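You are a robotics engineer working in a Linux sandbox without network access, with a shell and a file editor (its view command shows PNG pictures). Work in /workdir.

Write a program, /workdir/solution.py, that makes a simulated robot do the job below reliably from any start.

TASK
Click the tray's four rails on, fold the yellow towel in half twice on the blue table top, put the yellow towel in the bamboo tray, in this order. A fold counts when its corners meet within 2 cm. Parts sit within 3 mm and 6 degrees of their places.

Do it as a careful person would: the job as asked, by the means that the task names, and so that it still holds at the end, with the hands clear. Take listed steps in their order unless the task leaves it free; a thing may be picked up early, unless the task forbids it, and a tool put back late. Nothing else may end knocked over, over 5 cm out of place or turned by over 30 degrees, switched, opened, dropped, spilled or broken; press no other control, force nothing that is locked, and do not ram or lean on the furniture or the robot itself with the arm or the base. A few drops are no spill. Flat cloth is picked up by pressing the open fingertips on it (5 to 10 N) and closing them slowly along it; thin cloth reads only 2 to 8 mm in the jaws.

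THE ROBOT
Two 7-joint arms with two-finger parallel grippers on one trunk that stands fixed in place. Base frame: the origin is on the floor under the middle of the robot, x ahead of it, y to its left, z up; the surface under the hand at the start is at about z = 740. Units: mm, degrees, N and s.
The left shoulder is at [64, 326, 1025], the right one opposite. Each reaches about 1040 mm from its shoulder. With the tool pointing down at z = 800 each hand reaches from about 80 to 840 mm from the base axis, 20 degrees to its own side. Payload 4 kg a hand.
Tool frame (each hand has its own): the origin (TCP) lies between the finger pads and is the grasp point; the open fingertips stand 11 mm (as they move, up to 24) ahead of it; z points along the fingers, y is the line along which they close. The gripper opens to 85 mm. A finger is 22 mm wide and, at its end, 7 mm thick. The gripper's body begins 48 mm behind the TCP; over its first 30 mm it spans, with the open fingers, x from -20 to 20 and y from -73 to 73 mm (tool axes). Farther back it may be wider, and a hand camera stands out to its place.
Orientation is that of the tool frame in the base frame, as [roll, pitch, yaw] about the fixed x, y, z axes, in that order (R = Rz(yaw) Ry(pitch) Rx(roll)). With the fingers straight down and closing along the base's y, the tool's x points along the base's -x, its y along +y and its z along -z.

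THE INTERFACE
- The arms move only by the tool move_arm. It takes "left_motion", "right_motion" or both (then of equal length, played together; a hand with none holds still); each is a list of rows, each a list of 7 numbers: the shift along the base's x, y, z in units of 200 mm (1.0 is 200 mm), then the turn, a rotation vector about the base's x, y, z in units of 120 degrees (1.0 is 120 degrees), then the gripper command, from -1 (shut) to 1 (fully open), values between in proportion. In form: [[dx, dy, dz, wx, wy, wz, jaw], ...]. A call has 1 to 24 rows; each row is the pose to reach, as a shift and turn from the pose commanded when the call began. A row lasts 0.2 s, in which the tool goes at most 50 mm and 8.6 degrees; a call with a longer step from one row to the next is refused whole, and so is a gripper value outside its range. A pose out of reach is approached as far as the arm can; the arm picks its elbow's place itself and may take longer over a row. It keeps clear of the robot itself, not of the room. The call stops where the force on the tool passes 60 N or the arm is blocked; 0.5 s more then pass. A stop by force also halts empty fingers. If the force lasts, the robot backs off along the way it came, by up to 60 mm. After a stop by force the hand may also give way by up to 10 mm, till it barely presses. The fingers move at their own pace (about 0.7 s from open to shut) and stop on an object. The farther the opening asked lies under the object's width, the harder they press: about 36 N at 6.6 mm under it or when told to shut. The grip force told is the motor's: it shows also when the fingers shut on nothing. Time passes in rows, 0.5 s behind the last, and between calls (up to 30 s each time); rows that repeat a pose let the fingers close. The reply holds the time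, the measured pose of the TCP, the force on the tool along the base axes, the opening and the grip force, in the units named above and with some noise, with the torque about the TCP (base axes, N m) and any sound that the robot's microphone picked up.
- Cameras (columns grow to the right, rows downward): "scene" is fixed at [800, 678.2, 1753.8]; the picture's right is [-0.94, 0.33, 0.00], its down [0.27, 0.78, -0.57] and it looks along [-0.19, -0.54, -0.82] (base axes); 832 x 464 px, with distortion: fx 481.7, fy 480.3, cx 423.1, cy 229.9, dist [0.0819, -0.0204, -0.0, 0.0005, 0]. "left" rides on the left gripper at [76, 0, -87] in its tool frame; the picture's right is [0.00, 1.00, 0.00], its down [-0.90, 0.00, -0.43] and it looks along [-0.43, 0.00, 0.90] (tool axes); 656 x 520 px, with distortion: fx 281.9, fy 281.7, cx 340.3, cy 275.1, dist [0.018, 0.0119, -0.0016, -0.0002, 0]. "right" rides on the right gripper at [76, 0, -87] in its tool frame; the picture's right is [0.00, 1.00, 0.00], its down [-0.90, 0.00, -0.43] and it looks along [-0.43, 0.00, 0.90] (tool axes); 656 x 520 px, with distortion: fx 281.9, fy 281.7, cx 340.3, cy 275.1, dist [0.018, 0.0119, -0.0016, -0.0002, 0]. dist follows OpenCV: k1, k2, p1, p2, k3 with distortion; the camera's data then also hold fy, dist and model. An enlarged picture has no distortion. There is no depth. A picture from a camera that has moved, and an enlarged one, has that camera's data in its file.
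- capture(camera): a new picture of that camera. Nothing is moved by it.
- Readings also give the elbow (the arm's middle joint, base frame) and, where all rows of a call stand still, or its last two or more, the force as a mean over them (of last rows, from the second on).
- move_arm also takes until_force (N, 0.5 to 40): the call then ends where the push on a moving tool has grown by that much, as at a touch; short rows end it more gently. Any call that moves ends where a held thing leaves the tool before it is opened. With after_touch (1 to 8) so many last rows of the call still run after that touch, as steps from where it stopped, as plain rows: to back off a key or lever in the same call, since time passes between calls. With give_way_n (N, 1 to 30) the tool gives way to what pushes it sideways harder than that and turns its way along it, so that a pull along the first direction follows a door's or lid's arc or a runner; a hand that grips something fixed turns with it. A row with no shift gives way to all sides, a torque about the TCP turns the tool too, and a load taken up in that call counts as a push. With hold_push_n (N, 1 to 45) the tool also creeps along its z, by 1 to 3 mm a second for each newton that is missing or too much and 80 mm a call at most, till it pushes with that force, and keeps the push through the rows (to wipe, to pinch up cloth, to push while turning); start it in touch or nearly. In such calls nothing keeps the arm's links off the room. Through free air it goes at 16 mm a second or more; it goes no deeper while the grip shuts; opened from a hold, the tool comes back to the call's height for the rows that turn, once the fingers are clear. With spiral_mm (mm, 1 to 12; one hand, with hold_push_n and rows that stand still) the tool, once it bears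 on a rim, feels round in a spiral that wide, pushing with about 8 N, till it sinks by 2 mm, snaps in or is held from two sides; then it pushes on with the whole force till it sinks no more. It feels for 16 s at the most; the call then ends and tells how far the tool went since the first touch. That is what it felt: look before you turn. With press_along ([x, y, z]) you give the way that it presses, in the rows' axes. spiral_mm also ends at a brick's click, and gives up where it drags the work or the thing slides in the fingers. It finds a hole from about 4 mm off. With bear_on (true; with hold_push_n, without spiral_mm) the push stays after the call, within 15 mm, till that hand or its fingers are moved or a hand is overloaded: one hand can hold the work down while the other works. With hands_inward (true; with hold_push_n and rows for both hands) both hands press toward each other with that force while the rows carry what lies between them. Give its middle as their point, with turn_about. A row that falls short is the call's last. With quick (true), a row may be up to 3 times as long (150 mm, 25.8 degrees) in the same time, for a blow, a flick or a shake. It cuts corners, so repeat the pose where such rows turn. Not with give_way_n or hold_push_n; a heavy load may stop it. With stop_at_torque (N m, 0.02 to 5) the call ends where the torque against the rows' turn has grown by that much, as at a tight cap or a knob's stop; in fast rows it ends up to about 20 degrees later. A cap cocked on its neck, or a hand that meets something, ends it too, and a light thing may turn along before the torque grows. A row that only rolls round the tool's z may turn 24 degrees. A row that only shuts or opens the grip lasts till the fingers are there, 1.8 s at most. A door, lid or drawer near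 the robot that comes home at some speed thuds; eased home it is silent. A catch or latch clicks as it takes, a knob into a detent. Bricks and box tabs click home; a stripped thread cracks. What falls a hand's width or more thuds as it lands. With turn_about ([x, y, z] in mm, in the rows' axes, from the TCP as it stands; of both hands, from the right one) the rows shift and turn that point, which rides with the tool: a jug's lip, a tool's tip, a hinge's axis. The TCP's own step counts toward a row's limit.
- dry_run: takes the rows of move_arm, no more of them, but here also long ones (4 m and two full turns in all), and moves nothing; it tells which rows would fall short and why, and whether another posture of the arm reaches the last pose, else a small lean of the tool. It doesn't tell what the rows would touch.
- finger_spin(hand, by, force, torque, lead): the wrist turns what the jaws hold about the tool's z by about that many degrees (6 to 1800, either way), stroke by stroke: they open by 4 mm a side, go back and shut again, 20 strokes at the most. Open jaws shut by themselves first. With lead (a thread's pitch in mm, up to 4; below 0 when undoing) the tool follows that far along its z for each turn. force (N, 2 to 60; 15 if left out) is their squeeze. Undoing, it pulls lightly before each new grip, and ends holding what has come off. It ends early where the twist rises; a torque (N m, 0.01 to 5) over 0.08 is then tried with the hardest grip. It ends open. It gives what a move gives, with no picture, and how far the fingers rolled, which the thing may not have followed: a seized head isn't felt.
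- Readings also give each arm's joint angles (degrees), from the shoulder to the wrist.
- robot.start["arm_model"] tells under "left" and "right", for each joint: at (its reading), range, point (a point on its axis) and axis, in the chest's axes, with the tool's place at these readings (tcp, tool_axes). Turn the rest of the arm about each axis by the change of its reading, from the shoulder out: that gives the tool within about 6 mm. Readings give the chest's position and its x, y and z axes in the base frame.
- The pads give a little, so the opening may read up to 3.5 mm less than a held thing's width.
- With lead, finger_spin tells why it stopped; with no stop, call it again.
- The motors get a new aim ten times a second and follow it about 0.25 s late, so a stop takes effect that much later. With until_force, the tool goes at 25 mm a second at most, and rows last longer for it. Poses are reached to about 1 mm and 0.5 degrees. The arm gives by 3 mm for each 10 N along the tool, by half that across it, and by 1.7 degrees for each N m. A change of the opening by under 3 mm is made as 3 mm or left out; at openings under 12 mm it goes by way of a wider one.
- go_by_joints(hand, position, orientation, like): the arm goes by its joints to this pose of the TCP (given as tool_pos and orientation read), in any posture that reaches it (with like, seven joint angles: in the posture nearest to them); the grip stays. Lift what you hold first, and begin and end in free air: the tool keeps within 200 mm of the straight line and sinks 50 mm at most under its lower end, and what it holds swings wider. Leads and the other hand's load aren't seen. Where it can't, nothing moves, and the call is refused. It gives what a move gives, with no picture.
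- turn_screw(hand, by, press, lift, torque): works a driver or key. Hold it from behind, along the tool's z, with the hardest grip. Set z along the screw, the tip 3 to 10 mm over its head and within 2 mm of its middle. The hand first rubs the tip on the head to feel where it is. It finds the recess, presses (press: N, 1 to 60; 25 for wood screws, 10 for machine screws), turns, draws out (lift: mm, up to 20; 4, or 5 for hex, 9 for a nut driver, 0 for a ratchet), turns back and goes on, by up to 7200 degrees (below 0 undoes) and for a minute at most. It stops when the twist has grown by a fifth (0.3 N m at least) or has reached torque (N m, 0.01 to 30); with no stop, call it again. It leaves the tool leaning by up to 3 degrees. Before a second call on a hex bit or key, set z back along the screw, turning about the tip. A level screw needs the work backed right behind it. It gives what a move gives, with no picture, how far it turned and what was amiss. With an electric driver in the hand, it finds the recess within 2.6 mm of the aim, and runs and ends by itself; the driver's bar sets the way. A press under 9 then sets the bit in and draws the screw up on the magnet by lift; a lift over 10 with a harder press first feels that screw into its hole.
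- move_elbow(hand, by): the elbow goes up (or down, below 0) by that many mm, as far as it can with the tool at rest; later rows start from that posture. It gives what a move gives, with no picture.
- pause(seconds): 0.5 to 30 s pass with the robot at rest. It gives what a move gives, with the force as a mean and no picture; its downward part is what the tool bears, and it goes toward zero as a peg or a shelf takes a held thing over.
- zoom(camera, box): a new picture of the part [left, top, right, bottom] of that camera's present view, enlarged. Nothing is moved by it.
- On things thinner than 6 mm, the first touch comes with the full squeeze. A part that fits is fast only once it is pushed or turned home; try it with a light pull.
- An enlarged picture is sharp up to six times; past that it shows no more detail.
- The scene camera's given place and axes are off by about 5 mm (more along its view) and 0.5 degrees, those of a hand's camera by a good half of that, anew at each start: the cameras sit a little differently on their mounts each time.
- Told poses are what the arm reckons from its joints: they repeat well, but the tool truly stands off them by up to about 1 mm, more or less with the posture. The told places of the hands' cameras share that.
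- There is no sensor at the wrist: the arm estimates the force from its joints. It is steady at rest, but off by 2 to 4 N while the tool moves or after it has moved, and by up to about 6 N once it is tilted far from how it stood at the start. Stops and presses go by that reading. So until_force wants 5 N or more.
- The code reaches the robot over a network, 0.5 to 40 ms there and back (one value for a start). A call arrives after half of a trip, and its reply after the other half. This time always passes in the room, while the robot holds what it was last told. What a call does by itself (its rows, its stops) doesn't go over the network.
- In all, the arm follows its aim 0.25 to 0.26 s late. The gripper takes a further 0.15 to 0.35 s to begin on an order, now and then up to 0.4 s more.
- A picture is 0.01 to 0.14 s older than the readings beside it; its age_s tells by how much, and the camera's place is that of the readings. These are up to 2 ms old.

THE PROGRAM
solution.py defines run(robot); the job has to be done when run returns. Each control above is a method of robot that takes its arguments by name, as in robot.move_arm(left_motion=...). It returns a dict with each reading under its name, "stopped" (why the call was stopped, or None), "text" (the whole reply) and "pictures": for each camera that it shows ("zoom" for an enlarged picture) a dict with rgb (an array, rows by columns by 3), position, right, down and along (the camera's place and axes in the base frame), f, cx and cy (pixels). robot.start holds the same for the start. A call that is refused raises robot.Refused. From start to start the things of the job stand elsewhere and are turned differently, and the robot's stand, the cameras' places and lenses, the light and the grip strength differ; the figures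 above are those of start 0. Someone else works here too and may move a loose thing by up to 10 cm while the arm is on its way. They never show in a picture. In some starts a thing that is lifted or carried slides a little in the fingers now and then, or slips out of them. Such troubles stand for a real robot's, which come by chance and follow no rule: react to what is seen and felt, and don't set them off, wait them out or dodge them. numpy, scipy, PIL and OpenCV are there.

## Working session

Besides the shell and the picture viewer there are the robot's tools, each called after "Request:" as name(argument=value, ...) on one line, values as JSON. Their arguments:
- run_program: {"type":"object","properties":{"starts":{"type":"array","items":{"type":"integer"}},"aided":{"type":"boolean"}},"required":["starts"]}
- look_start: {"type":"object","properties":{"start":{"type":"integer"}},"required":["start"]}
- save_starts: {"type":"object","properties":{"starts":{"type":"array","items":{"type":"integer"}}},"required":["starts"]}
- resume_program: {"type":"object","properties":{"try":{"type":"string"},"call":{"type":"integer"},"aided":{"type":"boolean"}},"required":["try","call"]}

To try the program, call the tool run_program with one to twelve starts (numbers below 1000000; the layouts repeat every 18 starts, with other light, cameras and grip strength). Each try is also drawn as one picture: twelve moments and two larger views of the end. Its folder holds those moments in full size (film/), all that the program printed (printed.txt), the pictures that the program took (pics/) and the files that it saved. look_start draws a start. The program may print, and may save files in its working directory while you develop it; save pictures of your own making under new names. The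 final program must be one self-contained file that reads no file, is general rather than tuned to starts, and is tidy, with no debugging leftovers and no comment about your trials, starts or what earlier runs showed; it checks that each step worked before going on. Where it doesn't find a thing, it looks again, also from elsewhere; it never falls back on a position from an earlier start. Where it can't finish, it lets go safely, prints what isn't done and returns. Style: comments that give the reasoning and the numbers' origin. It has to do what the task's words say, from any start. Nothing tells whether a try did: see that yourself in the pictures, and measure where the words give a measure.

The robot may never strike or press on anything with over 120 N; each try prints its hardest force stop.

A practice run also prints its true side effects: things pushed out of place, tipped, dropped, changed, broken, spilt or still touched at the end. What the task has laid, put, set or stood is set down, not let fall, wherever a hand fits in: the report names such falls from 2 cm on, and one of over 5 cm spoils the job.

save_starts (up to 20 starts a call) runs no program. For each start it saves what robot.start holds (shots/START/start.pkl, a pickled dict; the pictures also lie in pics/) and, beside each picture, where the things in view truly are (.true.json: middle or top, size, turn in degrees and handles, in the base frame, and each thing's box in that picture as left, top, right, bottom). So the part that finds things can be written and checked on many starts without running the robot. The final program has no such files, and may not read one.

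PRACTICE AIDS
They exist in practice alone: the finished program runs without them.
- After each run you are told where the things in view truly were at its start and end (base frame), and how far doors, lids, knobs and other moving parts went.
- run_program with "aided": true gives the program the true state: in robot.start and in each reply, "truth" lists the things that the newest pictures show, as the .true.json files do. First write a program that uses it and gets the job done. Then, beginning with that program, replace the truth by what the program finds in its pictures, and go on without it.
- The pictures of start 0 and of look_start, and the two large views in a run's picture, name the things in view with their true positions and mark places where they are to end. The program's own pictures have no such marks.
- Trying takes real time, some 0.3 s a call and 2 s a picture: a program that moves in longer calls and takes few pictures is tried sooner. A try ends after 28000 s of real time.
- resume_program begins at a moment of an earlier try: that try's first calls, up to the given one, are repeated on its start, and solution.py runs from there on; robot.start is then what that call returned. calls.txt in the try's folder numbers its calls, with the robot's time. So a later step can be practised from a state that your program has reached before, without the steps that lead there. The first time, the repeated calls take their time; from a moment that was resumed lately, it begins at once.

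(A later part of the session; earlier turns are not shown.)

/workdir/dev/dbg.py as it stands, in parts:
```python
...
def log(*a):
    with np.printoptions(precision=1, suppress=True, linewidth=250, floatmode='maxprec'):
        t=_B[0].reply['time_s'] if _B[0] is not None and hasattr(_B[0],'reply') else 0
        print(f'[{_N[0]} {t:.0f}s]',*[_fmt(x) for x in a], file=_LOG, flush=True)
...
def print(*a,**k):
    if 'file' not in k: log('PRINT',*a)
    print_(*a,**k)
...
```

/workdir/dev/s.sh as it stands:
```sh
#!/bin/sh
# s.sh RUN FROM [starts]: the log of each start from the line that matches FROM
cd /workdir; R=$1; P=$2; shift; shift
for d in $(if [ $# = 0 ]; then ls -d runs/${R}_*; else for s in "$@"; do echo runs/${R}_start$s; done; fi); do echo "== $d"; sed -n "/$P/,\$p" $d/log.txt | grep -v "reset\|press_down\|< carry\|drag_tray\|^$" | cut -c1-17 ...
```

```bash
cd /workdir/dev; cat railwork.py
```

```text
# ---------------------------------------------------------------- handling the tray

BAR_AHEAD = 12.0        # an upright rail's bar is held this far ahead of the TCP: the pads cover it
SEATED_Z = RIM_Z + BAR_HEIGHT[UPRIGHT] + BAR_AHEAD      # the TCP's height on a rail that is home
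CARRY_Z = 865.0         # clear of the crumpled towel, which stands 70 high


def update_tray(bench, *views):
    """Measure the tray afresh, and search round its old place if someone has moved it.
    Its sides keep their numbers."""
    tray, _ = fit_tray(views, bench.tray, bench.filled)
    if tray is None:
        rough = search_tray(views[0], bench.tray[:2], 160)
        if rough is None:
            return False
        rough[2] = bench.tray[2] + wrap(rough[2] - bench.tray[2], 180)
        tray, _ = fit_tray(views, rough, bench.filled)
    if tray is not None:
        bench.tray = tray
    return tray is not None


def locate_tray(bench):
    """Look for the tray where it was, then over the whole top. Returns the picture that showed it."""
    for shift in (None, (-50, -280), (60, -330), (-60, -60), (-120, -400)):
        if shift:
            rough = search_tray(bench.look_at("right", bench.table + shift, 540), bench.table + shift, 330)
            if rough is None:
                continue
            if bench.tray is not None:
                rough[2] = bench.tray[2] + wrap(rough[2] - bench.tray[2], 180)
            bench.tray = rough
        if bench.tray is not None:
            view = bench.look_at("right", bench.tray[:2], 430)
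            if update_tray(bench, view):
                return view
    raise Stuck("the tray was not found")


def calibrate_on_tray(bench):
    """The pins take a rail only within 1.5 mm, and the camera's told place is off by 3. Seen from
    three headings the tray must stay put, which gives the camera's true place."""
    for _ in range(3):
        locate_tray(bench)
        bearing = outward("right", bench.tray)
        views = [bench.look_at("right", bench.tray[:2], 300, bearing + turn) for turn in (120, 0, -120)]
        tray, mount = fit_tray(views, bench.tray, bench.filled, np.zeros(6))
        if tray is not None:
            bench.tray, bench.mount["right"] = tray, mount
            return
    raise Stuck("the tray could not be measured")


def drag_tray(bench, goal):
    """Slide the tray to that pose by the middle of one side, and see where it came to stand."""
    for _ in range(3):
        start = bench.tray.copy()
        if dist(start[:2], goal[:2]) < 12 and abs(goal[2] - start[2]) < 5:
            return
        stages = [start + (goal - start) * t for t in np.linspace(0, 1, 7)]
        # The side that stays nearest the shoulder is the surest to be in reach all the way.
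        k = min(range(4), key=lambda k: max(dist(slot(t, k)[0], (420, -326)) for t in stages))
        z = SEATED_Z - 2 if k in bench.filled else FLOOR_Z + TIP + 4
        middle, out, _ = slot(stages[3], k)
        heading = heading_near("right", middle, angle(across(out)), 180) - stages[3][2]
        path = [pose(at(slot(t, k)[0], z), heading + t[2], opening=0) for t in stages]
        bench.move(right=changed(path[0], at(path[0], CARRY_Z), opening=40))
        if not take_hold(bench, "right", changed(path[0], opening=40)):
            locate_tray(bench)
            continue
        try:
            bench.move(right=path[1:], step=12, turn=4)
        finally:
            bench.grip("right", 40)
            bench.lift("right", CARRY_Z)
        locate_tray(bench)
    if dist(bench.tray[:2], goal[:2]) > 25 or abs(goal[2] - bench.tray[2]) > 12:
        raise Mishap("the tray did not follow the hand")


def take_hold(bench, hand, q):
    """Come down on a rail or the tray's rim, feeling for the last stretch, and shut the jaws on it."""
    bench.move(**{hand: changed(q, shift=-30 * axes(q)[:, 2])})
    # The fingertips may meet the tray's floor or the table a little early, but nothing higher.
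    if not bench.move(**{hand: q}, step=5, until_force=12) or bench.q[hand][2] < q[2] + 11:
        bench.grip(hand, 0)
        if holds_bar(bench, hand):
            return True
        bench.grip(hand, q[6])
    bench.lift(hand, CARRY_Z)
    return False


def holds_bar(bench, hand):
    return bench.q[hand][6] < 5 and 10 < bench.width(hand) < 22     # 13 to 15, or 19 over its edges


# ---------------------------------------------------------------- clicking the rails on

def can_reach(hand, xy):
    return in_reach(hand, pose(at(xy, CARRY_Z), 0))


def rail_ends(rail):
    return rail.middle[:2] + np.outer([1, -1], way(rail.heading)) * rail.length / 2


def hand_for(rail):
    """Only the right hand reaches the tray, and it needs the rail upright; the left can turn one over to it."""
    return "right" if rail.roll == UPRIGHT else "left"


def measure_rail(bench, hand, rough):
    """Look at a rail from the side and from above. That tells how it lies and, after a fall, how high."""
    heading = heading_near(hand, rough.middle, rough.heading, 180)
    side = across(way(heading))
    side *= np.sign(side @ ([480, 100 * SIDE[hand]] - rough.middle[:2]))
    views = [bench.look_at(hand, rough.middle[:2] + s * side, 320, heading) for s in (180, 0)][::-1]
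    close = find_rails(views[0], bench, rough.middle[:2], 60, 1)
    if not close:
        return None
    rail = close[0][0]
    round_it = grid(rail.middle, rail.heading, (rail.length / 2 + 15, 32), TABLE_Z, 8.0)[:, [0, -1]]
    alone = ((views[0].sample(round_it, views[0].red) < 0.15) | (bench.inside(round_it) < 12)).mean() > 0.95
    rail = fit_rail([(v, rail_evidence(v, bench)) for v in views], rail, TABLE_Z if alone else TABLE_Z + 70)
    if alone and hand == "left":        # it lies on the top, so a wrong height is the camera's error
        error = (TABLE_Z - foot_of(rail)) / views[0].R[2, 2]
        bench.mount[hand][2] += error
        rail = rail._replace(middle=rail.middle + error * views[0].R[2])
    if alone or foot_of(rail) < TABLE_Z + 6:
        rail = rail._replace(middle=at(rail.middle, TABLE_Z + BAR_HEIGHT[rail.roll]), pitch=0.0)
    return rail


def loose_rails(bench, skip):
    """Rough places of loose rails: those in the overview, then those that show from elsewhere."""
    def ranked(views):
        found = [f for v in views for f in find_rails(v, bench, v.place[:2] - [60, 0], 450, 4 - len(bench.filled))]
        # One that fell on the tray is in the way. Lying ones come next: they leave room to move the others.
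        found.sort(key=lambda f: (f[1] < 0.3, dist(f[0].middle[:2], bench.tray[:2]) > 190,
                                  f[0].roll != LYING, f[0].middle[1]))
        return [rail for rail, _ in found]

    first = ranked(bench.overview)
    yield from first[skip:] + first[:skip]
    for hand, shift in (("left", (90, 200)), ("right", (90, -200)), ("left", (-170, 50)), ("right", (-120, -380))):
        yield from ranked([bench.look_at(hand, bench.table + shift, 480)])


def spot_rail(bench, skip):
    """A loose rail and the hand that is to take it, which has measured it."""
    for rough in loose_rails(bench, skip):
        hand = hand_for(rough)
        if not can_reach(hand, rough.middle):
            hand = min(HANDS, key=lambda h: dist(rough.middle, SHOULDER[h]))
        rail = measure_rail(bench, hand, rough)
        if rail and hand_for(rail) != hand and can_reach(OTHER[hand], rail.middle):
            hand = OTHER[hand]
            rail = measure_rail(bench, hand, rail)
        if rail:
            return hand, rail
    raise Mishap("no loose rail was found")


def pick_rail(bench, hand, rail, along, lean=(0.0, 0.0)):
    """Take the rail that far from its middle along its heading and lift it. Returns the grasp."""
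    point = rail.middle + along * axis_of(rail)
    lean = lean + np.clip(rail.pitch, -25, 25) * way(rail.heading)
    q = reaching(hand, point, heading_near(hand, rail.middle, rail.heading, 180), lean, 34)
    # A rail that lies flat is taken with the fingertips 2 mm over the table.
    q[:3] = point - axes(q)[:, 2] * (BAR_AHEAD if rail.roll == UPRIGHT else TIP + 2 - BAR_HEIGHT[rail.roll])
    bench.move(**{hand: changed(q, shift=-90 * axes(q)[:, 2])})
    if not take_hold(bench, hand, q):
        raise Mishap("the jaws missed the rail")
    q = bench.q[hand].copy()
    bench.lift(hand, CARRY_Z)
    return q


def free_place(bench, hand):
    """Middle and heading for a rail on the open top, where both hands reach it."""
    cell = 5.0
    level = grid((520, 0), 0, (300, 450), TABLE_Z, cell)
    votes = sum(v.sample(level, 2.0 * v.blue - v.seen) for v in bench.overview)
    room = ndimage.distance_transform_edt((votes > 0) & (bench.inside(level) > 20)) * cell
    spots = np.array([p for p in level[::3, ::3, :2].reshape(-1, 2)
                      if p[0] > 330 and all(dist(p, SHOULDER[h][:2]) < 670 for h in HANDS)])
    places = []
    for heading in range(0, 180, 15):
        line = spots[:, None] + np.linspace(-LONG / 2, LONG / 2, 15)[:, None] * way(heading)
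        clear = ndimage.map_coordinates(room, np.moveaxis(line - level[0, 0, :2], 2, 0) / cell, order=1).min(1)
        # 55 mm all round is room enough; beyond that the shorter way is better.
        merit = np.minimum(clear, 55) - 0.01 * np.linalg.norm(spots - bench.q[hand][:2], axis=1)
        places.append((merit.max(), heading, spots[merit.argmax()]))
    _, heading, spot = max(places)
    return spot, heading_near(hand, spot, heading, 180)


def set_down(bench, hand, along=0.0):
    """Put the held rail, whose middle lies that far toward the camera, on a free part of the top."""
    spot, heading = free_place(bench, hand)
    q = pose(at(spot - along * way(heading), CARRY_Z), heading, opening=0)
    bench.lift(hand, CARRY_Z)
    bench.move(**{hand: q})
    bench.move(**{hand: changed(q, at(q, 800))})
    bench.move(**{hand: changed(q, at(q, 752))}, step=5, until_force=6)
    bench.grip(hand, 36)
    bench.lift(hand, CARRY_Z)


def move_rail(bench, hand, rail, shift):
    """Move a rail into the open: from the top's edge, from on top of something, or toward the other hand.
    shift moves the grasp along it."""
    ends = rail_ends(rail)
    inner = 1.0 if bench.inside(ends[0]) > bench.inside(ends[1]) else -1.0
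    along = np.clip(shift + inner * (rail.length / 2 - 60) * (bench.inside(ends).min() < 12),
                    35 - rail.length / 2, rail.length / 2 - 35)     # between the posts
    point, side = rail.middle[:2] + along * way(rail.heading), across(way(rail.heading))
    # Things stand 6 cm beyond the edge, and the knuckles are as wide: the hand leans away from them.
    side *= np.sign(bench.inside(point - side) - bench.inside(point + side))
    grasp = pick_rail(bench, hand, rail, along, 15 * side * (bench.inside(point) < 30))
    set_down(bench, hand, -along * way(rail.heading) @ way(grasp[3]))


def hand_over(bench, rail):
    """The left hand takes the rail and passes it to the right one. Each leans 45 degrees toward the
    other, so the rail comes a quarter turn nearer to upright."""
    grasp = pick_rail(bench, "left", rail, -30.0)      # between the middle and a short rail's post
    place = np.array([max(bench.table[0] - 120, 480.0), bench.table[1] + 30, CARRY_Z + 15])
    turned = abs(wrap(grasp[3] - rail.heading)) > 90
    giver = pose(place, -180.0 * turned, (0, -45), 0)
    giver[:3] += [-30, 0, 0] - axes(giver)[:, 2] * (grasp[2] - rail.middle[2])
    taker = pose(place, 0, (0, 45), 40)
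    taker[:3] += [12, 0, 0] - axes(taker)[:, 2] * BAR_AHEAD
    ready = changed(taker, shift=-90 * axes(taker)[:, 2])
    bench.move(left=giver, right=ready)
    bench.move(right=taker, step=25)
    bench.grip("right", 0)
    if not holds_bar(bench, "right"):
        bench.grip("right", 40)
        bench.move(right=ready)
        raise Mishap("the right hand missed the rail")
    bench.grip("left", 40)
    bench.move(left=changed(bench.q["left"], shift=-90 * axes(giver)[:, 2]))


def rail_in_hand(view, q, length):
    """How far toward the camera the held rail's middle lies from the TCP, from where its end shows."""
    evidence = (2 * rail_coloured(view) - 1) * view.seen
    shifts = np.arange(-40.0, 106.0 - length / 2, 0.25)     # the picture ends 107 ahead of the TCP
    rails = [Rail(q[:3] + at(s * way(q[3]), -BAR_AHEAD), q[3], length, UPRIGHT) for s in shifts]
    merits = [(evidence[window] * cover).sum() for window, cover in (rail_mask(view, r) for r in rails)]
    k = int(np.argmax(ndimage.gaussian_filter1d(merits, 2.0)))
    if not 4 < k < len(shifts) - 4 or rail_score(view, evidence, rails[k])[1] < -0.1:
        raise Mishap("the rail does not sit right in the hand")
    return shifts[k] + 1.2      # its rounded end makes it look that much shorter


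def seat_rail(bench, length):
    """Press the rail that the right hand holds onto the pins of a free side, until it clicks."""
    sides = [k for k in range(4) if k not in bench.filled and slot(bench.tray, k)[2] == length]
    if not sides:
        raise Mishap("the rail's length was misjudged")
    k = max(sides, key=lambda k: dist(slot(bench.tray, k)[0], SHOULDER["right"][:2]))
    for attempt in range(4):
        middle, out, _ = slot(bench.tray, k)
        heading = heading_near("right", middle, angle(across(out)), 180)
        # The whole tray only fits in the picture crosswise. From the last pose, the held rail's end
        # shows against the tray's light floor.
        looks = [(heading, 30, 1000)]
        if length == LONG:
            looks = [(heading_near("right", middle, heading + 90, 180), 30, 1000), (heading, 100, 970)]
        views, before = [], bench.tray
        for turn, back, z in looks:
            bench.move(right=pose(at(before[:2] - back * way(turn), z), turn, opening=0), left=aside("left"))
            views.append(bench.look("right"))
        if not update_tray(bench, *views):
            raise Mishap("the tray is not where it was")
        if dist(before[:2], bench.tray[:2]) > 25:
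            continue
        shift = rail_in_hand(views[-1], bench.q["right"], length)
        middle, out, _ = slot(bench.tray, k)
        heading += wrap(angle(across(out)) - heading, 180)
        # The posts meet the pins' tips 10 mm above home.
        home = pose(at(middle - shift * way(heading), SEATED_Z), heading, opening=0)
        bench.move(right=[changed(home, shift=(0, 0, z)) for z in (60, 28)])
        clicks = bench.clicks
        if bench.move(right=changed(home, shift=(0, 0, -12)), step=3, until_force=8):
            feel = {"spiral_mm": 3} if attempt else {}
            bench.move(right=bench.q["right"], rest=8, hold_push_n=30 + 3 * attempt, **feel)
        if bench.clicks > clicks:
            bench.filled.add(k)
            bench.grip("right", 40)
            bench.lift("right", CARRY_Z)
            return
        bench.lift("right", CARRY_Z)
    raise Mishap("the rail did not click home")


def empty_hands(bench):
    """After a mishap, a rail that a hand still holds goes back on the table."""
    for hand in sorted(HANDS, key=lambda h: holds_bar(bench, h)):
        if holds_bar(bench, hand):
            bench.move(**{OTHER[hand]: aside(OTHER[hand])})
            set_down(bench, hand)
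        elif bench.q[hand][6] < 5 or bench.q[hand][2] < CARRY_Z - 5:
            bench.grip(hand, 40)
            bench.lift(hand, CARRY_Z + 40)


def check_rails(bench):
    """Strike off each side whose rail does not show in its place."""
    view = locate_tray(bench)
    evidence = (2 * rail_coloured(view) - 1) * view.seen
    bench.filled = {k for k in bench.filled if rail_score(view, evidence, seated_rail(bench.tray, k))[1] > 0.45}


def bring_tray_in_reach(bench):
    sides = [slot(bench.tray, k)[0] for k in range(4) if k not in bench.filled]
    beyond = max(dist(m, SHOULDER["right"][:2]) for m in sides) - 690
    if beyond > 0:
        if bench.tray_home is None:
            bench.tray_home = bench.tray.copy()
        drag_tray(bench, bench.tray - [*(beyond + 25) * way(outward("right", bench.tray)), 0])
    return beyond > 0


def click_rails_on(bench):
    calibrate_on_tray(bench)
    mishaps = 0     # in a row; what fails again is tried with another grasp, then with another rail
    for _ in range(32):
        try:
            empty_hands(bench)
            if len(bench.filled) == 4:
                check_rails(bench)
            if len(bench.filled) == 4:
                return
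            if not update_tray(bench, bench.look_over()[1]):
                locate_tray(bench)
            if bring_tray_in_reach(bench):
                continue
            hand, rail = spot_rail(bench, mishaps // 5)
            if (mishaps > 1 or hand != hand_for(rail) or foot_of(rail) > TABLE_Z + 1
                    or bench.inside(rail_ends(rail)).min() < 12):
                move_rail(bench, hand, rail, (0, 0, 35, -35, 0)[mishaps % 5])
            elif hand == "left":
                hand_over(bench, rail)
            else:       # a little toward the camera, so that even a long rail's end is in the picture
                pick_rail(bench, hand, rail, 14 * way(heading_near(hand, rail.middle, rail.heading, 180) - rail.heading)[0])
            if holds_bar(bench, "right") and rail.roll != OVERTURNED:
                seat_rail(bench, rail.length)
            mishaps = 0
        except Mishap as mishap:
            print("Trying again, because", mishap)
            mishaps += 1
    raise Stuck("not all rails went on")


def survey(bench):
    for hand in HANDS:
        bench.reset_posture(hand, viewing(hand, (560.0, 280.0 * SIDE[hand], TABLE_Z), 0, 560))
    bench.move(**{h: changed(bench.q[h], opening=85) for h in HANDS})
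    bench.table = find_table([bench.look(hand) for hand in HANDS])
```

```bash
cd /workdir; for d in runs/063_*; do if grep -q TRIAL $d/log.txt; then echo "== $d $(grep 'RAILS DONE' $d/log.txt | cut -c1-120)"; grep "TRIAL" $d/log.txt | sed 's/corners.*//' | tr '\n' ' '; echo; fi; done; dev/s.sh 063 "SPREAD" 78 | cut -c1-190
```

```text
== runs/063_start74 [182 241s] RAILS DONE 2 {'zl1': 0.0, 'zend': 20.0, 'wopen': 50.0}
[282 364s] TRIAL (128 0.96) crease (224.0 210.0)  [297 386s] TRIAL (110 0.98) crease (227.0 217.0)  [312 408s] TRIAL (110 0.88) crease (240.0 226.0)  [327 433s] TRIAL (140 0.80) crease (244.0 230.0)  [342 455s] TRIAL (128 0.87) crease (229.0 218.0)  [391 510s] TRIAL (128 0.90) crease (161.5 112.5)  
== runs/063_start76 [205 262s] RAILS DONE 4 {'zl1': -25.0, 'zend': 8.0, 'wopen': 50.0, 'push': 18.0}
[443 606s] TRIAL (128 0.96) crease (282.0 201.0)  [458 628s] TRIAL (110 0.98) crease (282.0 197.0)  [473 653s] TRIAL (110 0.88) crease (282.0 206.0)  [488 676s] TRIAL (140 0.80) crease (282.0 282.0)  [503 699s] TRIAL (128 0.87) crease (282.0 208.0)  [553 752s] TRIAL (128 0.90) crease (169.5 169.5)  
== runs/063_start78 [197 253s] RAILS DONE 6 {}
[377 531s] TRIAL (128 0.96) crease (229.0 217.0)  [392 554s] TRIAL (110 0.98) crease (235.0 227.0)  [407 579s] TRIAL (110 0.88) crease (247.0 228.0)  [422 604s] TRIAL (140 0.80) crease (248.0 234.0)  [437 628s] TRIAL (128 0.87) crease (236.0 229.0)  [486 683s] TRIAL (128 0.90) crease (167.5 176.5)  
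== runs/063_start81 [168 228s] RAILS DONE 9 {}
[267 378s] TRIAL (128 0.96) crease (232.0 205.0)  [282 401s] TRIAL (110 0.98) crease (233.0 210.0)  [297 424s] TRIAL (110 0.88) crease (244.0 223.0)  [312 447s] TRIAL (140 0.80) crease (245.0 223.0)  [327 470s] TRIAL (128 0.87) crease (231.0 219.0)  [376 523s] TRIAL (128 0.90) crease (161.5 160.5)  
== runs/063_start82 [180 282s] RAILS DONE 10 {'zl1': -25.0, 'zend': 8.0, 'wopen': 50.0, 'push': 18.0}
[268 408s] TRIAL (128 0.96) crease (282.0 214.0)  [283 430s] TRIAL (110 0.98) crease (282.0 216.0)  [298 452s] TRIAL (110 0.88) crease (282.0 282.0)  [313 474s] TRIAL (140 0.80) crease (282.0 282.0)  [328 497s] TRIAL (128 0.87) crease (282.0 282.0)  [378 551s] TRIAL (128 0.90) crease (167.5 113.5)  
== runs/063_start83 [194 269s] RAILS DONE 11 {'zl1': 0.0, 'zend': 20.0, 'wopen': 50.0}
[263 375s] TRIAL (128 0.96) crease (214.0 217.0)  [278 399s] TRIAL (110 0.98) crease (215.0 226.0)  [293 420s] TRIAL (110 0.88) crease (228.0 228.0)  [308 442s] TRIAL (140 0.80) crease (232.0 228.0)  [323 464s] TRIAL (128 0.87) crease (217.0 226.0)  [372 516s] TRIAL (128 0.90) crease (164.5 183.5)  
== runs/063_start78
[355 498s] SPREAD [455.9 312.6 443.2 317.3] [6.7 5.  4.  6.7] 11.2
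[363 508s]   pinched [[394,248,1],[402,-162,1],[715,-157,1],[702,248,1]] (410 313 405 308 517 508) w 4.90 6.50 tips [[690,246,1],[412,245,1]] top 19
[363 508s]    corners ([705.7 287.4] [391.1 283.1])
[366 516s]   carried [[384,-33,441],[402,-26,16],[381,284,18],[378,266,430]] (425 311 412 299 529 507) w 3.20 2.30 tips [[384,263,442],[385,-12,442]] top 457
[372 524s]    corners ([415.6 284.2] [421.2 -27.3])
[377 531s] TRIAL (128 0.96) crease (229.0 217.0) corners ([415.6 284.2] [421.2 -27.3])
[378 531s]   down [[461,-27,11],[417,-31,2],[419,279,5],[444,267,3]] (45 310 28 295 309 299) w 2.30 2.30 tips [[456,265,10],[461,-7,10]] top 29
[387 547s]    corners ([411.9 286.6] [418.4 -25.4])
[392 554s] TRIAL (110 0.98) crease (235.0 227.0) corners ([411.9 286.6] [418.4 -25.4])
[393 554s]   down [[457,-26,11],[425,-34,2],[413,280,5],[441,269,3]] (34 314 30 296 309 303) w 2.30 2.30 tips [[452,267,10],[458,-6,10]] top 26
[402 572s]    corners ([417.2 286.4] [422.7 -25.3])
[407 579s] TRIAL (110 0.88) crease (247.0 228.0) corners ([417.2 286.4] [422.7 -25.3])
[408 579s]   down [[462,-25,11],[424,-31,2],[412,280,5],[446,268,3]] (40 311 36 294 309 300) w 2.30 2.30 tips [[457,266,10],[463,-5,10]] top 26
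[417 598s]    corners ([412.6 287.1] [415.3 -24.3])
[422 604s] TRIAL (140 0.80) crease (248.0 234.0) corners ([412.6 287.1] [415.3 -24.3])
[423 604s]   down [[455,-24,11],[416,-30,2],[405,281,5],[441,268,4]] (40 311 38 292 309 299) w 2.30 2.30 tips [[453,267,10],[456,-4,11]] top 26
[432 621s]    corners ([412.5 287.1] [414.5 -24.9])
[437 628s] TRIAL (128 0.87) crease (236.0 229.0) corners ([412.5 287.1] [414.5 -24.9])
[438 628s]   down [[454,-25,10],[422,-32,2],[414,280,5],[441,268,4]] (34 312 30 293 308 301) w 2.30 2.30 tips [[452,267,11],[454,-6,10]] top 25
[440 630s]   open [[430,-23,3],[421,-32,2],[412,280,4],[425,268,3]] (13 312 18 291 304 300) w 40.3 40.0 tips [[433,267,11],[435,-4,12]] top 22
[444 632s]   off [[430,-23,3],[421,-32,2],[412,280,4],[425,268,3]] (13 312 18 291 304 300) w 40.3 40.0 tips [[433,268,92],[434,-5,92]] top 22
[450 637s] see 0.52 [[430,-23,743],[421,-32,742],[412,280,744],[425,268,743]] (13 312 18 291 304 300) 0.50 762
[450 637s] FOLD1 [325.9 229.2 315.3 223.5] [4.8 3.8 2.8 4.8] 0.96
[457 648s]   pinched [[436,-28,3],[429,-37,2],[416,278,4],[429,268,3]] (11 315 16 296 307 305) w 11.2 84.8 tips [[614,9,2],[400,-401,256]] top 24
[457 648s]    corners ([637.4 -29.3])
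[459 650s]   carried [[436,-29,3],[428,-37,2],[416,278,4],[429,268,3]] (11 315 16 297 308 305) w 11.2 84.8 tips [[603,13,63],[400,-401,256]] top 85
[462 657s]    corners ([428.9 -38.5])
[465 663s]   scooped [[427,-27,22],[420,-30,21],[416,277,4],[429,267,3]] (8 307 16 295 305 298) w 11.2 2.90 tips [[603,13,62],[447,-6,7]] top 84
[468 669s]   carried [[615,-107,338],[614,-113,340],[611,-133,41],[583,-103,40]] (6 300 41 300 298 302) w 11.2 2.30 tips [[691,67,307],[622,-83,318]] top 350
[470 671s]   carried [[582,-89,310],[582,-96,312],[560,-109,7],[565,-92,4]] (7 306 18 306 304 308) w 11.2 2.30 tips [[655,84,279],[586,-66,288]] top 318
[472 673s]   carried [[466,-33,286],[466,-39,287],[490,-86,1],[483,-59,1]] (6 291 28 287 291 287) w 11.2 2.30 tips [[537,138,253],[468,-11,262]] top 290
[474 676s]   carried [[358,18,152],[358,11,154],[494,-87,1],[486,-63,1]] (7 227 25 214 229 213) w 11.2 2.30 tips [[430,188,117],[360,39,128]] top 157
[476 678s]   carried [[394,2,148],[394,-5,150],[495,-87,1],[486,-63,1]] (7 198 26 185 199 184) w 11.2 2.30 tips [[466,171,115],[397,23,125]] top 153
[478 678s]    corners ([600.1 108.3] [496.2 -86.9])
[480 680s]   carried [[435,-53,112],[436,-59,112],[496,-88,1],[487,-63,1]] (6 129 27 123 131 122) w 11.2 2.30 tips [[509,122,83],[432,-29,91]] top 115
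[482 681s]   carried [[449,-59,55],[449,-65,55],[496,-87,1],[487,-63,1]] (6 75 26 66 77 66) w 11.2 2.30 tips [[528,114,36],[441,-32,39]] top 62
[486 683s]   carried [[482,-74,28],[482,-80,27],[500,-88,1],[490,-64,1]] (6 33 26 30 35 32) w 11.2 2.30 tips [[556,100,11],[472,-47,13]] top 32
[486 683s] TRIAL (128 0.90) crease (167.5 176.5) corners ([600.1 108.3] [496.2 -86.9])
[487 683s]   down [[482,-74,28],[482,-80,27],[500,-88,1],[490,-64,1]] (6 33 26 30 35 32) w 11.2 2.30 tips [[556,100,11],[472,-47,13]] top 32
[489 684s]   open [[479,-70,32],[480,-79,27],[498,-89,1],[489,-65,1]] (10 33 26 33 41 31) w 39.6 24.5 tips [[575,92,8],[465,-43,24]] top 35
[493 687s]   off [[480,-76,5],[482,-87,3],[497,-89,1],[489,-65,1]] (11 15 25 15 22 23) w 39.6 24.5 tips [[575,91,90],[503,-63,74]] top 32
[499 695s] see 0.28 [[480,-76,745],[482,-87,743],[497,-89,741],[489,-65,741]] (11 15 25 15 22 23) 0.27 772
[499 695s] FOLD2 [230.4 158.3 240.1 186.3] [ 7.   4.7 22.3 22.3] 7.66
[515 717s] see 0.28 [[480,-76,745],[482,-87,743],[497,-89,741],[489,-65,741]] (11 15 25 15 22 23) 0.27 772
[522 732s]   carried [[458,-70,152],[456,-74,145],[463,-76,128],[465,-52,142]] (8 18 28 22 25 24) w 6.50 6.50 tips [[548,112,145],[465,-50,146]] top 181
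[524 736s]   carried [[424,-365,156],[425,-370,149],[432,-369,133],[423,-347,146]] (9 17 27 21 25 23) w 6.50 5.90 tips [[428,-165,150],[422,-345,150]] top 186
[526 738s]   carried [[425,-364,100],[425,-369,93],[433,-368,77],[424,-346,90]] (9 18 27 21 25 23) w 6.50 5.90 tips [[427,-164,95],[423,-344,94]] top 130
[528 739s]   carried [[455,-366,67],[456,-370,60],[463,-369,44],[454,-347,57]] (8 17 27 21 25 23) w 6.50 5.90 tips [[457,-166,62],[453,-345,61]] top 98
[530 742s]   carried [[547,-367,45],[548,-372,38],[556,-371,22],[546,-349,35]] (9 18 27 21 25 23) w 6.50 5.90 tips [[550,-167,38],[545,-347,39]] top 75
[532 743s]   carried [[534,-367,27],[535,-372,20],[547,-371,9],[534,-349,17]] (9 16 27 21 23 23) w 6.50 6.50 tips [[537,-168,24],[533,-347,22]] top 59
[534 744s]   carried [[539,-367,25],[540,-372,17],[553,-371,9],[538,-348,14]] (9 15 28 22 22 24) w 6.50 5.90 tips [[542,-168,19],[537,-347,19]] top 55
[537 750s]   open [[533,-365,14],[544,-369,10],[559,-366,9],[525,-338,18]] (12 15 45 28 26 37) w 80.8 80.5 tips [[505,-166,2],[501,-346,3]] top 42
[543 757s] see 0.23 [[542,-365,756],[545,-369,751],[559,-365,749],[525,-338,759]] (7 15 45 32 18 38) 0.23 782
[543 757s] STOWED [219.4 148.4 235.1 134.8] [ 4.5  5.6 11.8 11.1] [ 497.2 -250.7] [ 482.  -254.7   88.5]
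```

```bash
cd /workdir; ls runs/063_start78/pics | tail -70 | tr '\n' ' '; sed -n '420,440p' runs/063_start78/calls.txt | cut -c1-120; cat dev/ld.py dev/mont.py dev/off.py
```

```text
508_scene.json 508_scene.png 511_scene.json 511_scene.png 513_scene.json 513_scene.png 515_scene.json 515_scene.png 517_scene.json 517_scene.png 519_scene.json 519_scene.png 520_left.json 520_left.png 521_right.json 521_right.png 523_scene.json 523_scene.png 525_scene.json 525_scene.png 526_left.json 526_left.png 527_right.json 527_right.png 529_scene.json 529_scene.png 530_scene.json 530_scene.png 532_scene.json 532_scene.png 533_zoom.json 533_zoom.png 534_zoom.json 534_zoom.png 536_scene.json 536_scene.png 537_zoom.json 537_zoom.png 538_zoom.json 538_zoom.png 542_right.json 542_right.png 545_right.json 545_right.png 555_right.json 555_right.png 558_right.json 558_right.png 566_scene.json 566_scene.png 568_scene.json 568_scene.png 570_scene.json 570_scene.png 572_scene.json 572_scene.png 574_scene.json 574_scene.png 576_scene.json 576_scene.png 578_scene.json 578_scene.png 581_scene.json 581_scene.png 582_zoom.json 582_zoom.png 583_zoom.json 583_zoom.png 587_right.json 587_right.png 420 602.2 s capture
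421 602.3 s capture
422 604.0 s move_arm
423 604.1 s capture
424 607.0 s move_arm
425 609.3 s move_arm
426 611.4 s move_arm
427 613.4 s move_arm
428 615.2 s move_arm
429 619.5 s move_arm
430 621.4 s move_arm
431 621.4 s capture
432 621.5 s capture
433 624.4 s move_arm
434 626.3 s move_arm
435 626.3 s capture
436 626.4 s capture
437 628.1 s move_arm
438 628.2 s capture
439 629.5 s move_arm
440 629.5 s capture
import sys; sys.path.insert(0,'/workdir/dev')
from off import *
for _f in ('lib','tray','rails','towel'):
    if os.path.exists(f'/workdir/dev/{_f}.py'): exec(compile(open(f'/workdir/dev/{_f}.py').read(),_f,'exec'))
def truths(s):
    T={}
    for c in ('scene','left','right'):
        for t in json.load(open(f'/workdir/shots/{s}/pics/000_{c}.true.json'))['things']:
            T[(t['name'],tuple(t.get('centre',t.get('top'))))]=t
    return list(T.values())
import sys,cv2,numpy as np,os
# usage: mont.py out cols width files...
out=sys.argv[1]; cols=int(sys.argv[2]); W=int(sys.argv[3]); fs=sys.argv[4:]
ims=[]
for f in fs:
    im=cv2.imread(f); h=int(im.shape[0]*W/im.shape[1]); im=cv2.resize(im,(W,h),interpolation=cv2.INTER_AREA if W<im.shape[1] else cv2.INTER_CUBIC)
    cv2.putText(im,os.path.basename(f)[:-4],(4,14),0,0.45,(0,0,255),1); ims.append(im)
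rows=[]
for i in range(0,len(ims),cols):
    r=ims[i:i+cols]; H=max(x.shape[0] for x in r)
    r=[np.pad(x,((0,H-x.shape[0]),(0,0),(0,0))) for x in r]+[np.zeros((H,W,3),np.uint8)]*(cols-len(r))
    rows.append(np.hstack(r))
cv2.imwrite(out,np.vstack(rows))
import json,glob,os,sys,pickle
import cv2,numpy as np
np.set_printoptions(precision=1,suppress=True,linewidth=200)
def loadpic(png):
    d=json.load(open(png[:-4]+'.json')); d['rgb']=cv2.imread(png)[...,::-1].copy(); return d
def show(name,ims,cols=3):
    ims=[(im if im.ndim==3 else np.dstack([im]*3)) for im in ims]
    ims=[(im*255 if im.dtype==bool else im).astype(np.uint8) for im in ims]
    H=max(i.shape[0] for i in ims); W=max(i.shape[1] for i in ims)
    ims=[np.pad(i,((0,H-i.shape[0]),(0,W-i.shape[1]),(0,0))) for i in ims]
    cols=min(cols,len(ims))
    ims+= [np.zeros((H,W,3),np.uint8)]*(-len(ims)%cols)
    cv2.imwrite('/workdir/pics/'+name+'.png',np.vstack([np.hstack(ims[i:i+cols]) for i in range(0,len(ims),cols)])[...,::-1])
```

```bash
cd /workdir; ls runs/063_start78/pics/*.png | grep "left\|right" | tail -40 | xargs -n1 basename | tr '\n' ' '; P=runs/063_start78/pics; python3 dev/mont.py pics/m.png 2 656 $P/520_left.png $P/521_right.png $P/526_left.png $P/527_right.png; P=runs/063_start78/pics; L=$(ls $P/*_left.png | tail -5 | head -2); echo $L
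```

```text
364_right.png 373_right.png 377_right.png 385_right.png 390_right.png 398_right.png 401_left.png 402_right.png 414_left.png 415_right.png 418_left.png 419_right.png 429_left.png 430_right.png 433_left.png 434_right.png 444_left.png 445_right.png 448_left.png 449_right.png 459_left.png 460_right.png 463_left.png 464_right.png 474_left.png 475_right.png 478_left.png 479_right.png 493_right.png 496_left.png 505_right.png 520_left.png 521_right.png 526_left.png 527_right.png 542_right.png 545_right.png 555_right.png 558_right.png 587_right.png runs/063_start78/pics/474_left.png runs/063_start78/pics/478_left.png
```

```bash
cd /workdir; P=runs/063_start78/pics; python3 dev/mont.py pics/m.png 2 656 $P/474_left.png $P/475_right.png $P/478_left.png $P/479_right.png
```

```text
(no output)
```

View /workdir/pics/m.png

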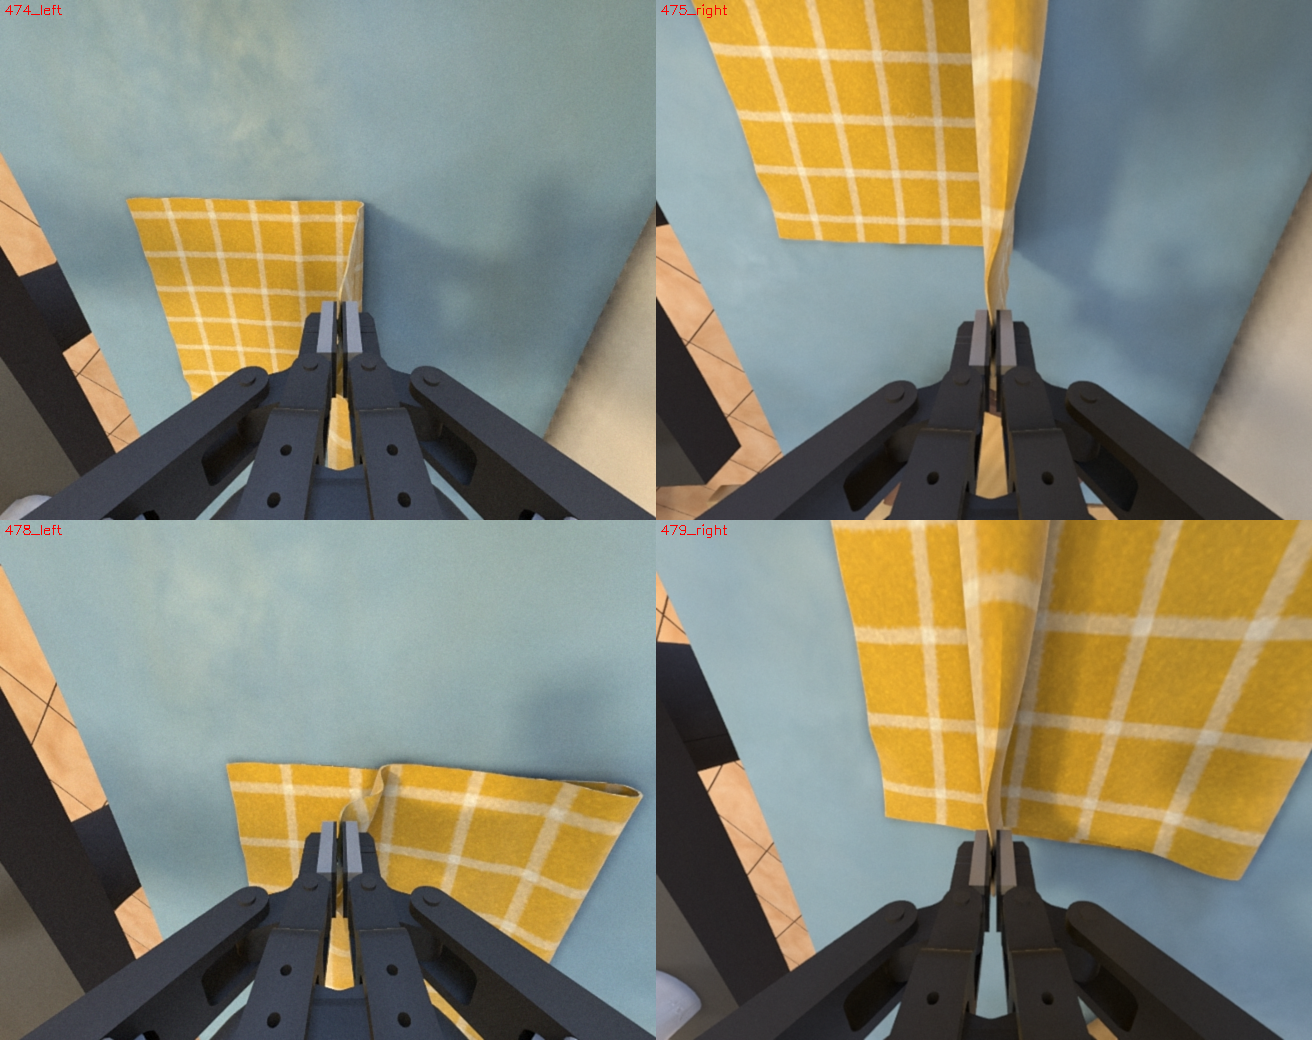

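```bash
cd /workdir; cat > dev/an3.py <<'E'
import re,sys,glob,json,numpy as np
np.set_printoptions(precision=0,suppress=True)
for d in sorted(glob.glob(f'/workdir/runs/{sys.argv[1]}_*')):
    L=open(d+'/log.txt').read().split('\n')
    i=[k for k,l in enumerate(L) if 'FOLD1' in l]
    if not i: continue
    i=i[-1]; print(d[-12:],[l for l in L[:i] if 'TRIAL' in l][-1].split('] ',1)[1][:45],L[i].split('] ',1)[1][:40])
    C=lambda l:np.array(json.loads(re.search(r'\[\[.*?\]\]',l).group(0)),float)
    c=C(L[i-1]); o=np.argsort(c[:,1]); p1=o[:2]; p2=o[2:]
    k=[k for k in range(i) if ' down ' in L[k]][-1]; z=C(L[k])[:,2]; 
    x=C(L[k])[:,0]; p1=p1[np.argsort(x[p1])]; p2=p2[np.argsort(x[p2])]   # bottom, top
    print('   after fold1 top-bottom: P1',(c[p1[1]]-c[p1[0]]),'P2',(c[p2[1]]-c[p2[0]]))
    al=np.array([np.cos(np.radians(65)),np.sin(np.radians(65)),0]); ah=np.array([-al[1],al[0],0]); M=np.array([al,ah,[0,0,1]])
    for l in L[i:]:
        if 'scooped' in l: c=C(l); print('   scooped P1',c[p1[1]]-c[p1[0]])
    car=[l for l in L[i:] if 'carried' in l]
    for tag,l in (('laid',car[5]),('off',[l for l in L[i:] if ' off ' in l][0])):
        c=C(l); print('  ',tag,'(along,ahead) P1',M@(c[p1[1]]-c[p1[0]]),'P2',M@(c[p2[1]]-c[p2[0]]),'P1b-P2b',M@(c[p1[0]]-c[p2[0]]))
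E
python3 dev/an3.py 063
```

```text
/063_start74 TRIAL (128 0.87) crease (229.0 218.0) corners FOLD1 [324.8 229.8 329.2 211.2] [ 5.6 12
   after fold1 top-bottom: P1 [12.  8.  1.] P2 [10.  7.  2.]
   scooped P1 [-10.   5.  -7.]
   laid (along,ahead) P1 [-13.   5.  -9.] P2 [ 1.  8. -1.] P1b-P2b [  8. 115. 157.]
   off (along,ahead) P1 [-20.  10.  -4.] P2 [ 1.  8. -1.] P1b-P2b [14. -1.  4.]
/063_start76 TRIAL (128 0.87) crease (282.0 208.0) corners FOLD1 [325.5 221.4 332.  198.6] [ 4.5 18
   after fold1 top-bottom: P1 [ 1. 16.  2.] P2 [30. -5.  2.]
   scooped P1 [-7. 10. -7.]
   laid (along,ahead) P1 [-12.   4. -14.] P2 [12. 19. -1.] P1b-P2b [ 24. 121. 156.]
   off (along,ahead) P1 [-33.  18.   7.] P2 [11. 18. -3.] P1b-P2b [29. -6. -3.]
/063_start78 TRIAL (128 0.87) crease (236.0 229.0) corners FOLD1 [325.9 229.2 315.3 223.5] [4.8 3.8
   after fold1 top-bottom: P1 [9. 9. 1.] P2 [ 13. -12.  -1.]
   scooped P1 [7. 3. 1.]
   laid (along,ahead) P1 [ 6.  3. -2.] P2 [18. 18.  0.] P1b-P2b [ 32. 126. 149.]
   off (along,ahead) P1 [9. 6. 2.] P2 [18. 17.  0.] P1b-P2b [-5. 14.  2.]
/063_start81 TRIAL (128 0.87) crease (231.0 219.0) corners FOLD1 [325.9 228.1 315.1 217.1] [6.6 6.6
   after fold1 top-bottom: P1 [20.  6.  1.] P2 [12. -7. -4.]
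   scooped P1 [ 0.  8. -1.]
   laid (along,ahead) P1 [-3.  3. -9.] P2 [-3. 14.  0.] P1b-P2b [ 14. 115. 159.]
   off (along,ahead) P1 [1. 8. 0.] P2 [-2. 14.  0.] P1b-P2b [1. 3. 6.]
/063_start82 TRIAL (128 0.87) crease (282.0 282.0) corners FOLD1 [324.2 235.9 325.9 212.8] [ 7.6 12
   after fold1 top-bottom: P1 [ 7.  7. -1.] P2 [19.  4.  2.]
   scooped P1 [-7.  2. -4.]
   laid (along,ahead) P1 [-9.  5. -6.] P2 [10.  2. -1.] P1b-P2b [ 21. 113. 157.]
   off (along,ahead) P1 [-15.   7.  -4.] P2 [ 7.  3. -2.] P1b-P2b [14. -1.  4.]
/063_start83 TRIAL (128 0.87) crease (217.0 226.0) corners FOLD1 [327.2 224.2 310.2 215.5] [ 2.7 10
   after fold1 top-bottom: P1 [13. 21. -1.] P2 [ 4. -5.  2.]
   scooped P1 [ 2. 21.  2.]
   laid (along,ahead) P1 [  2.  17. -12.] P2 [-13.  25.  12.] P1b-P2b [ 25. 113. 152.]
   off (along,ahead) P1 [ 9. 23.  3.] P2 [-19.  24.   4.] P1b-P2b [-7.  6.  2.]
```

```bash
cd /workdir; for s in 74 76 78 81 82 83; do echo == $s; sed -n '/SPREAD/,/FOLD1/p' runs/063_start$s/log.txt | grep "SPREAD\|pinched\|carried\| off \| open " | cut -c1-175; grep -B1 SPREAD runs/063_start$s/log.txt | head -1 | cut -c1-150; done; ls runs/063_start81/pics/*zoom.png
```

```text
== 74
[260 331s] SPREAD [456.2 312.  455.7 314.8] [4.  4.  4.4 4.4] 6.22
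[268 341s]   pinched [[393,235,2],[395,-171,1],[710,-167,1],[705,239,3]] (406 315 406 312 512 514) w 2.40 2.40 tips [[688,239,1],[410,235,1]] top 18
[271 349s]   carried [[385,-32,442],[405,-21,17],[370,290,22],[384,279,444]] (426 313 422 311 529 522) w 2.40 2.40 tips [[384,263,442],[385,-13,442]] top 459
[345 456s]   open [[438,-15,3],[426,-23,2],[430,291,1],[440,298,3]] (14 314 12 313 306 321) w 50.0 50.4 tips [[444,277,16],[439,2,16]] top 26
[349 458s]   off [[438,-15,3],[426,-23,2],[430,291,1],[440,298,3]] (14 314 12 313 306 321) w 50.0 50.4 tips [[443,279,95],[439,2,95]] top 26
[260 331s] see 1.02 [[387,273,741],[391,-177,741],[708,-174,741],[702,280,743]] (450 317 454 315 550 553) 0.98 746
== 76
[421 570s] SPREAD [455.6 312.  454.1 313.6] [14.9 14.9  3.8  3.9] 2.48
[429 580s]   pinched [[392,254,1],[396,-154,1],[708,-153,2],[690,239,1]] (408 312 392 298 515 491) w 10.8 2.40 tips [[684,243,2],[412,253,1]] top 19
[432 589s]   carried [[384,-28,441],[396,1,18],[353,306,38],[384,273,442]] (424 309 407 301 524 504) w 3.60 2.40 tips [[385,262,443],[385,-8,443]] top 460
[506 700s]   open [[454,8,3],[432,-3,1],[436,310,1],[466,304,3]] (25 313 31 296 303 309) w 50.4 50.4 tips [[463,295,14],[448,26,14]] top 30
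[511 705s]   off [[434,13,3],[433,-3,1],[434,309,1],[464,304,3]] (16 312 30 293 296 309) w 50.8 50.4 tips [[444,295,83],[429,26,83]] top 30
[421 570s] see 1.01 [[388,292,741],[393,-161,741],[705,-159,741],[687,279,741]] (453 312 438 299 551 529) 1.00 748
== 78
[355 498s] SPREAD [455.9 312.6 443.2 317.3] [6.7 5.  4.  6.7] 11.2
[363 508s]   pinched [[394,248,1],[402,-162,1],[715,-157,1],[702,248,1]] (410 313 405 308 517 508) w 4.90 6.50 tips [[690,246,1],[412,245,1]] top 19
[366 516s]   carried [[384,-33,441],[402,-26,16],[381,284,18],[378,266,430]] (425 311 412 299 529 507) w 3.20 2.30 tips [[384,263,442],[385,-12,442]] top 457
[440 630s]   open [[430,-23,3],[421,-32,2],[412,280,4],[425,268,3]] (13 312 18 291 304 300) w 40.3 40.0 tips [[433,267,11],[435,-4,12]] top 22
[444 632s]   off [[430,-23,3],[421,-32,2],[412,280,4],[425,268,3]] (13 312 18 291 304 300) w 40.3 40.0 tips [[433,268,92],[434,-5,92]] top 22
[355 498s] see 1.01 [[390,284,741],[397,-159,741],[711,-165,741],[706,287,741]] (443 314 452 316 552 543) 0.99 748
== 81
[244 342s] SPREAD [453.3 310.1 441.8 313.5] [11.9  3.1  3.9 11.9] 15.4
[253 353s]   pinched [[390,258,1],[408,-148,1],[720,-144,1],[702,260,3]] (406 312 404 312 520 503) w 8.40 6.30 tips [[690,256,2],[411,255,1]] top 18
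[256 361s]   carried [[384,-28,441],[400,-15,19],[356,292,26],[384,277,444]] (423 310 419 305 525 516) w 2.40 2.40 tips [[384,267,442],[385,-8,442]] top 460
[330 471s]   open [[443,-15,3],[423,-21,2],[420,290,12],[432,283,8]] (21 311 14 298 306 304) w 39.9 40.5 tips [[439,274,10],[441,6,11]] top 22
[334 474s]   off [[443,-15,3],[423,-21,2],[420,290,12],[432,283,8]] (21 311 14 298 306 304) w 39.9 40.5 tips [[439,275,91],[442,6,92]] top 22
[244 342s] see 0.99 [[388,294,741],[406,-147,741],[718,-136,748],[705,298,741]] (441 312 434 317 542 536) 0.98 762
== 82
[246 374s] SPREAD [449.  309.3 452.1 317.2] [2.6 5.4 4.4 4.4] 9.36
[254 384s]   pinched [[394,246,3],[390,-165,1],[703,-172,3],[703,235,2]] (411 313 407 309 520 508) w 2.30 6.80 tips [[687,235,1],[415,242,2]] top 18
[257 392s]   carried [[384,-29,442],[389,-18,16],[371,293,19],[385,275,443]] (426 312 425 304 532 518) w 2.30 2.30 tips [[385,259,442],[385,-9,442]] top 458
[331 498s]   open [[433,-12,3],[415,-18,4],[417,293,1],[439,296,4]] (19 311 22 308 305 315) w 49.9 49.9 tips [[435,277,13],[433,5,13]] top 18
[336 502s]   off [[417,-11,3],[410,-18,4],[408,292,1],[427,296,3]] (10 310 20 307 303 314) w 49.9 49.9 tips [[418,277,83],[415,6,83]] top 17
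[246 374s] see 1.00 [[393,282,741],[391,-172,741],[704,-177,744],[703,276,741]] (454 313 453 310 554 546) 0.98 747
== 83
[241 342s] SPREAD [449.8 310.9 445.4 312.7] [ 2.7 11.5 11.5  6. ] 2.58
[249 352s]   pinched [[410,236,4],[382,-160,1],[689,-168,2],[692,238,2]] (397 307 406 282 491 504) w 3.20 5.10 tips [[676,238,1],[412,235,2]] top 24
[252 360s]   carried [[385,-11,444],[402,-53,42],[379,252,20],[384,270,443]] (405 307 423 281 499 515) w 2.70 2.70 tips [[385,257,442],[385,-6,442]] top 465
[326 465s]   open [[470,-35,2],[457,-56,3],[436,250,1],[440,245,3]] (25 307 7 282 287 301) w 50.0 50.5 tips [[450,236,16],[472,-32,15]] top 20
[330 468s]   off [[470,-35,2],[457,-56,3],[436,250,1],[440,245,3]] (25 307 7 282 287 301) w 50.0 50.5 tips [[448,236,95],[473,-32,95]] top 20
[241 342s] see 0.99 [[408,274,741],[387,-173,741],[695,-174,742],[692,279,741]] (447 308 453 284 532 545) 0.96 755
runs/063_start81/pics/370_zoom.png
runs/063_start81/pics/371_zoom.png
runs/063_start81/pics/374_zoom.png
runs/063_start81/pics/375_zoom.png
runs/063_start81/pics/419_zoom.png
runs/063_start81/pics/420_zoom.png
runs/063_start81/pics/423_zoom.png
runs/063_start81/pics/424_zoom.png
runs/063_start81/pics/468_zoom.png
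runs/063_start81/pics/469_zoom.png
```

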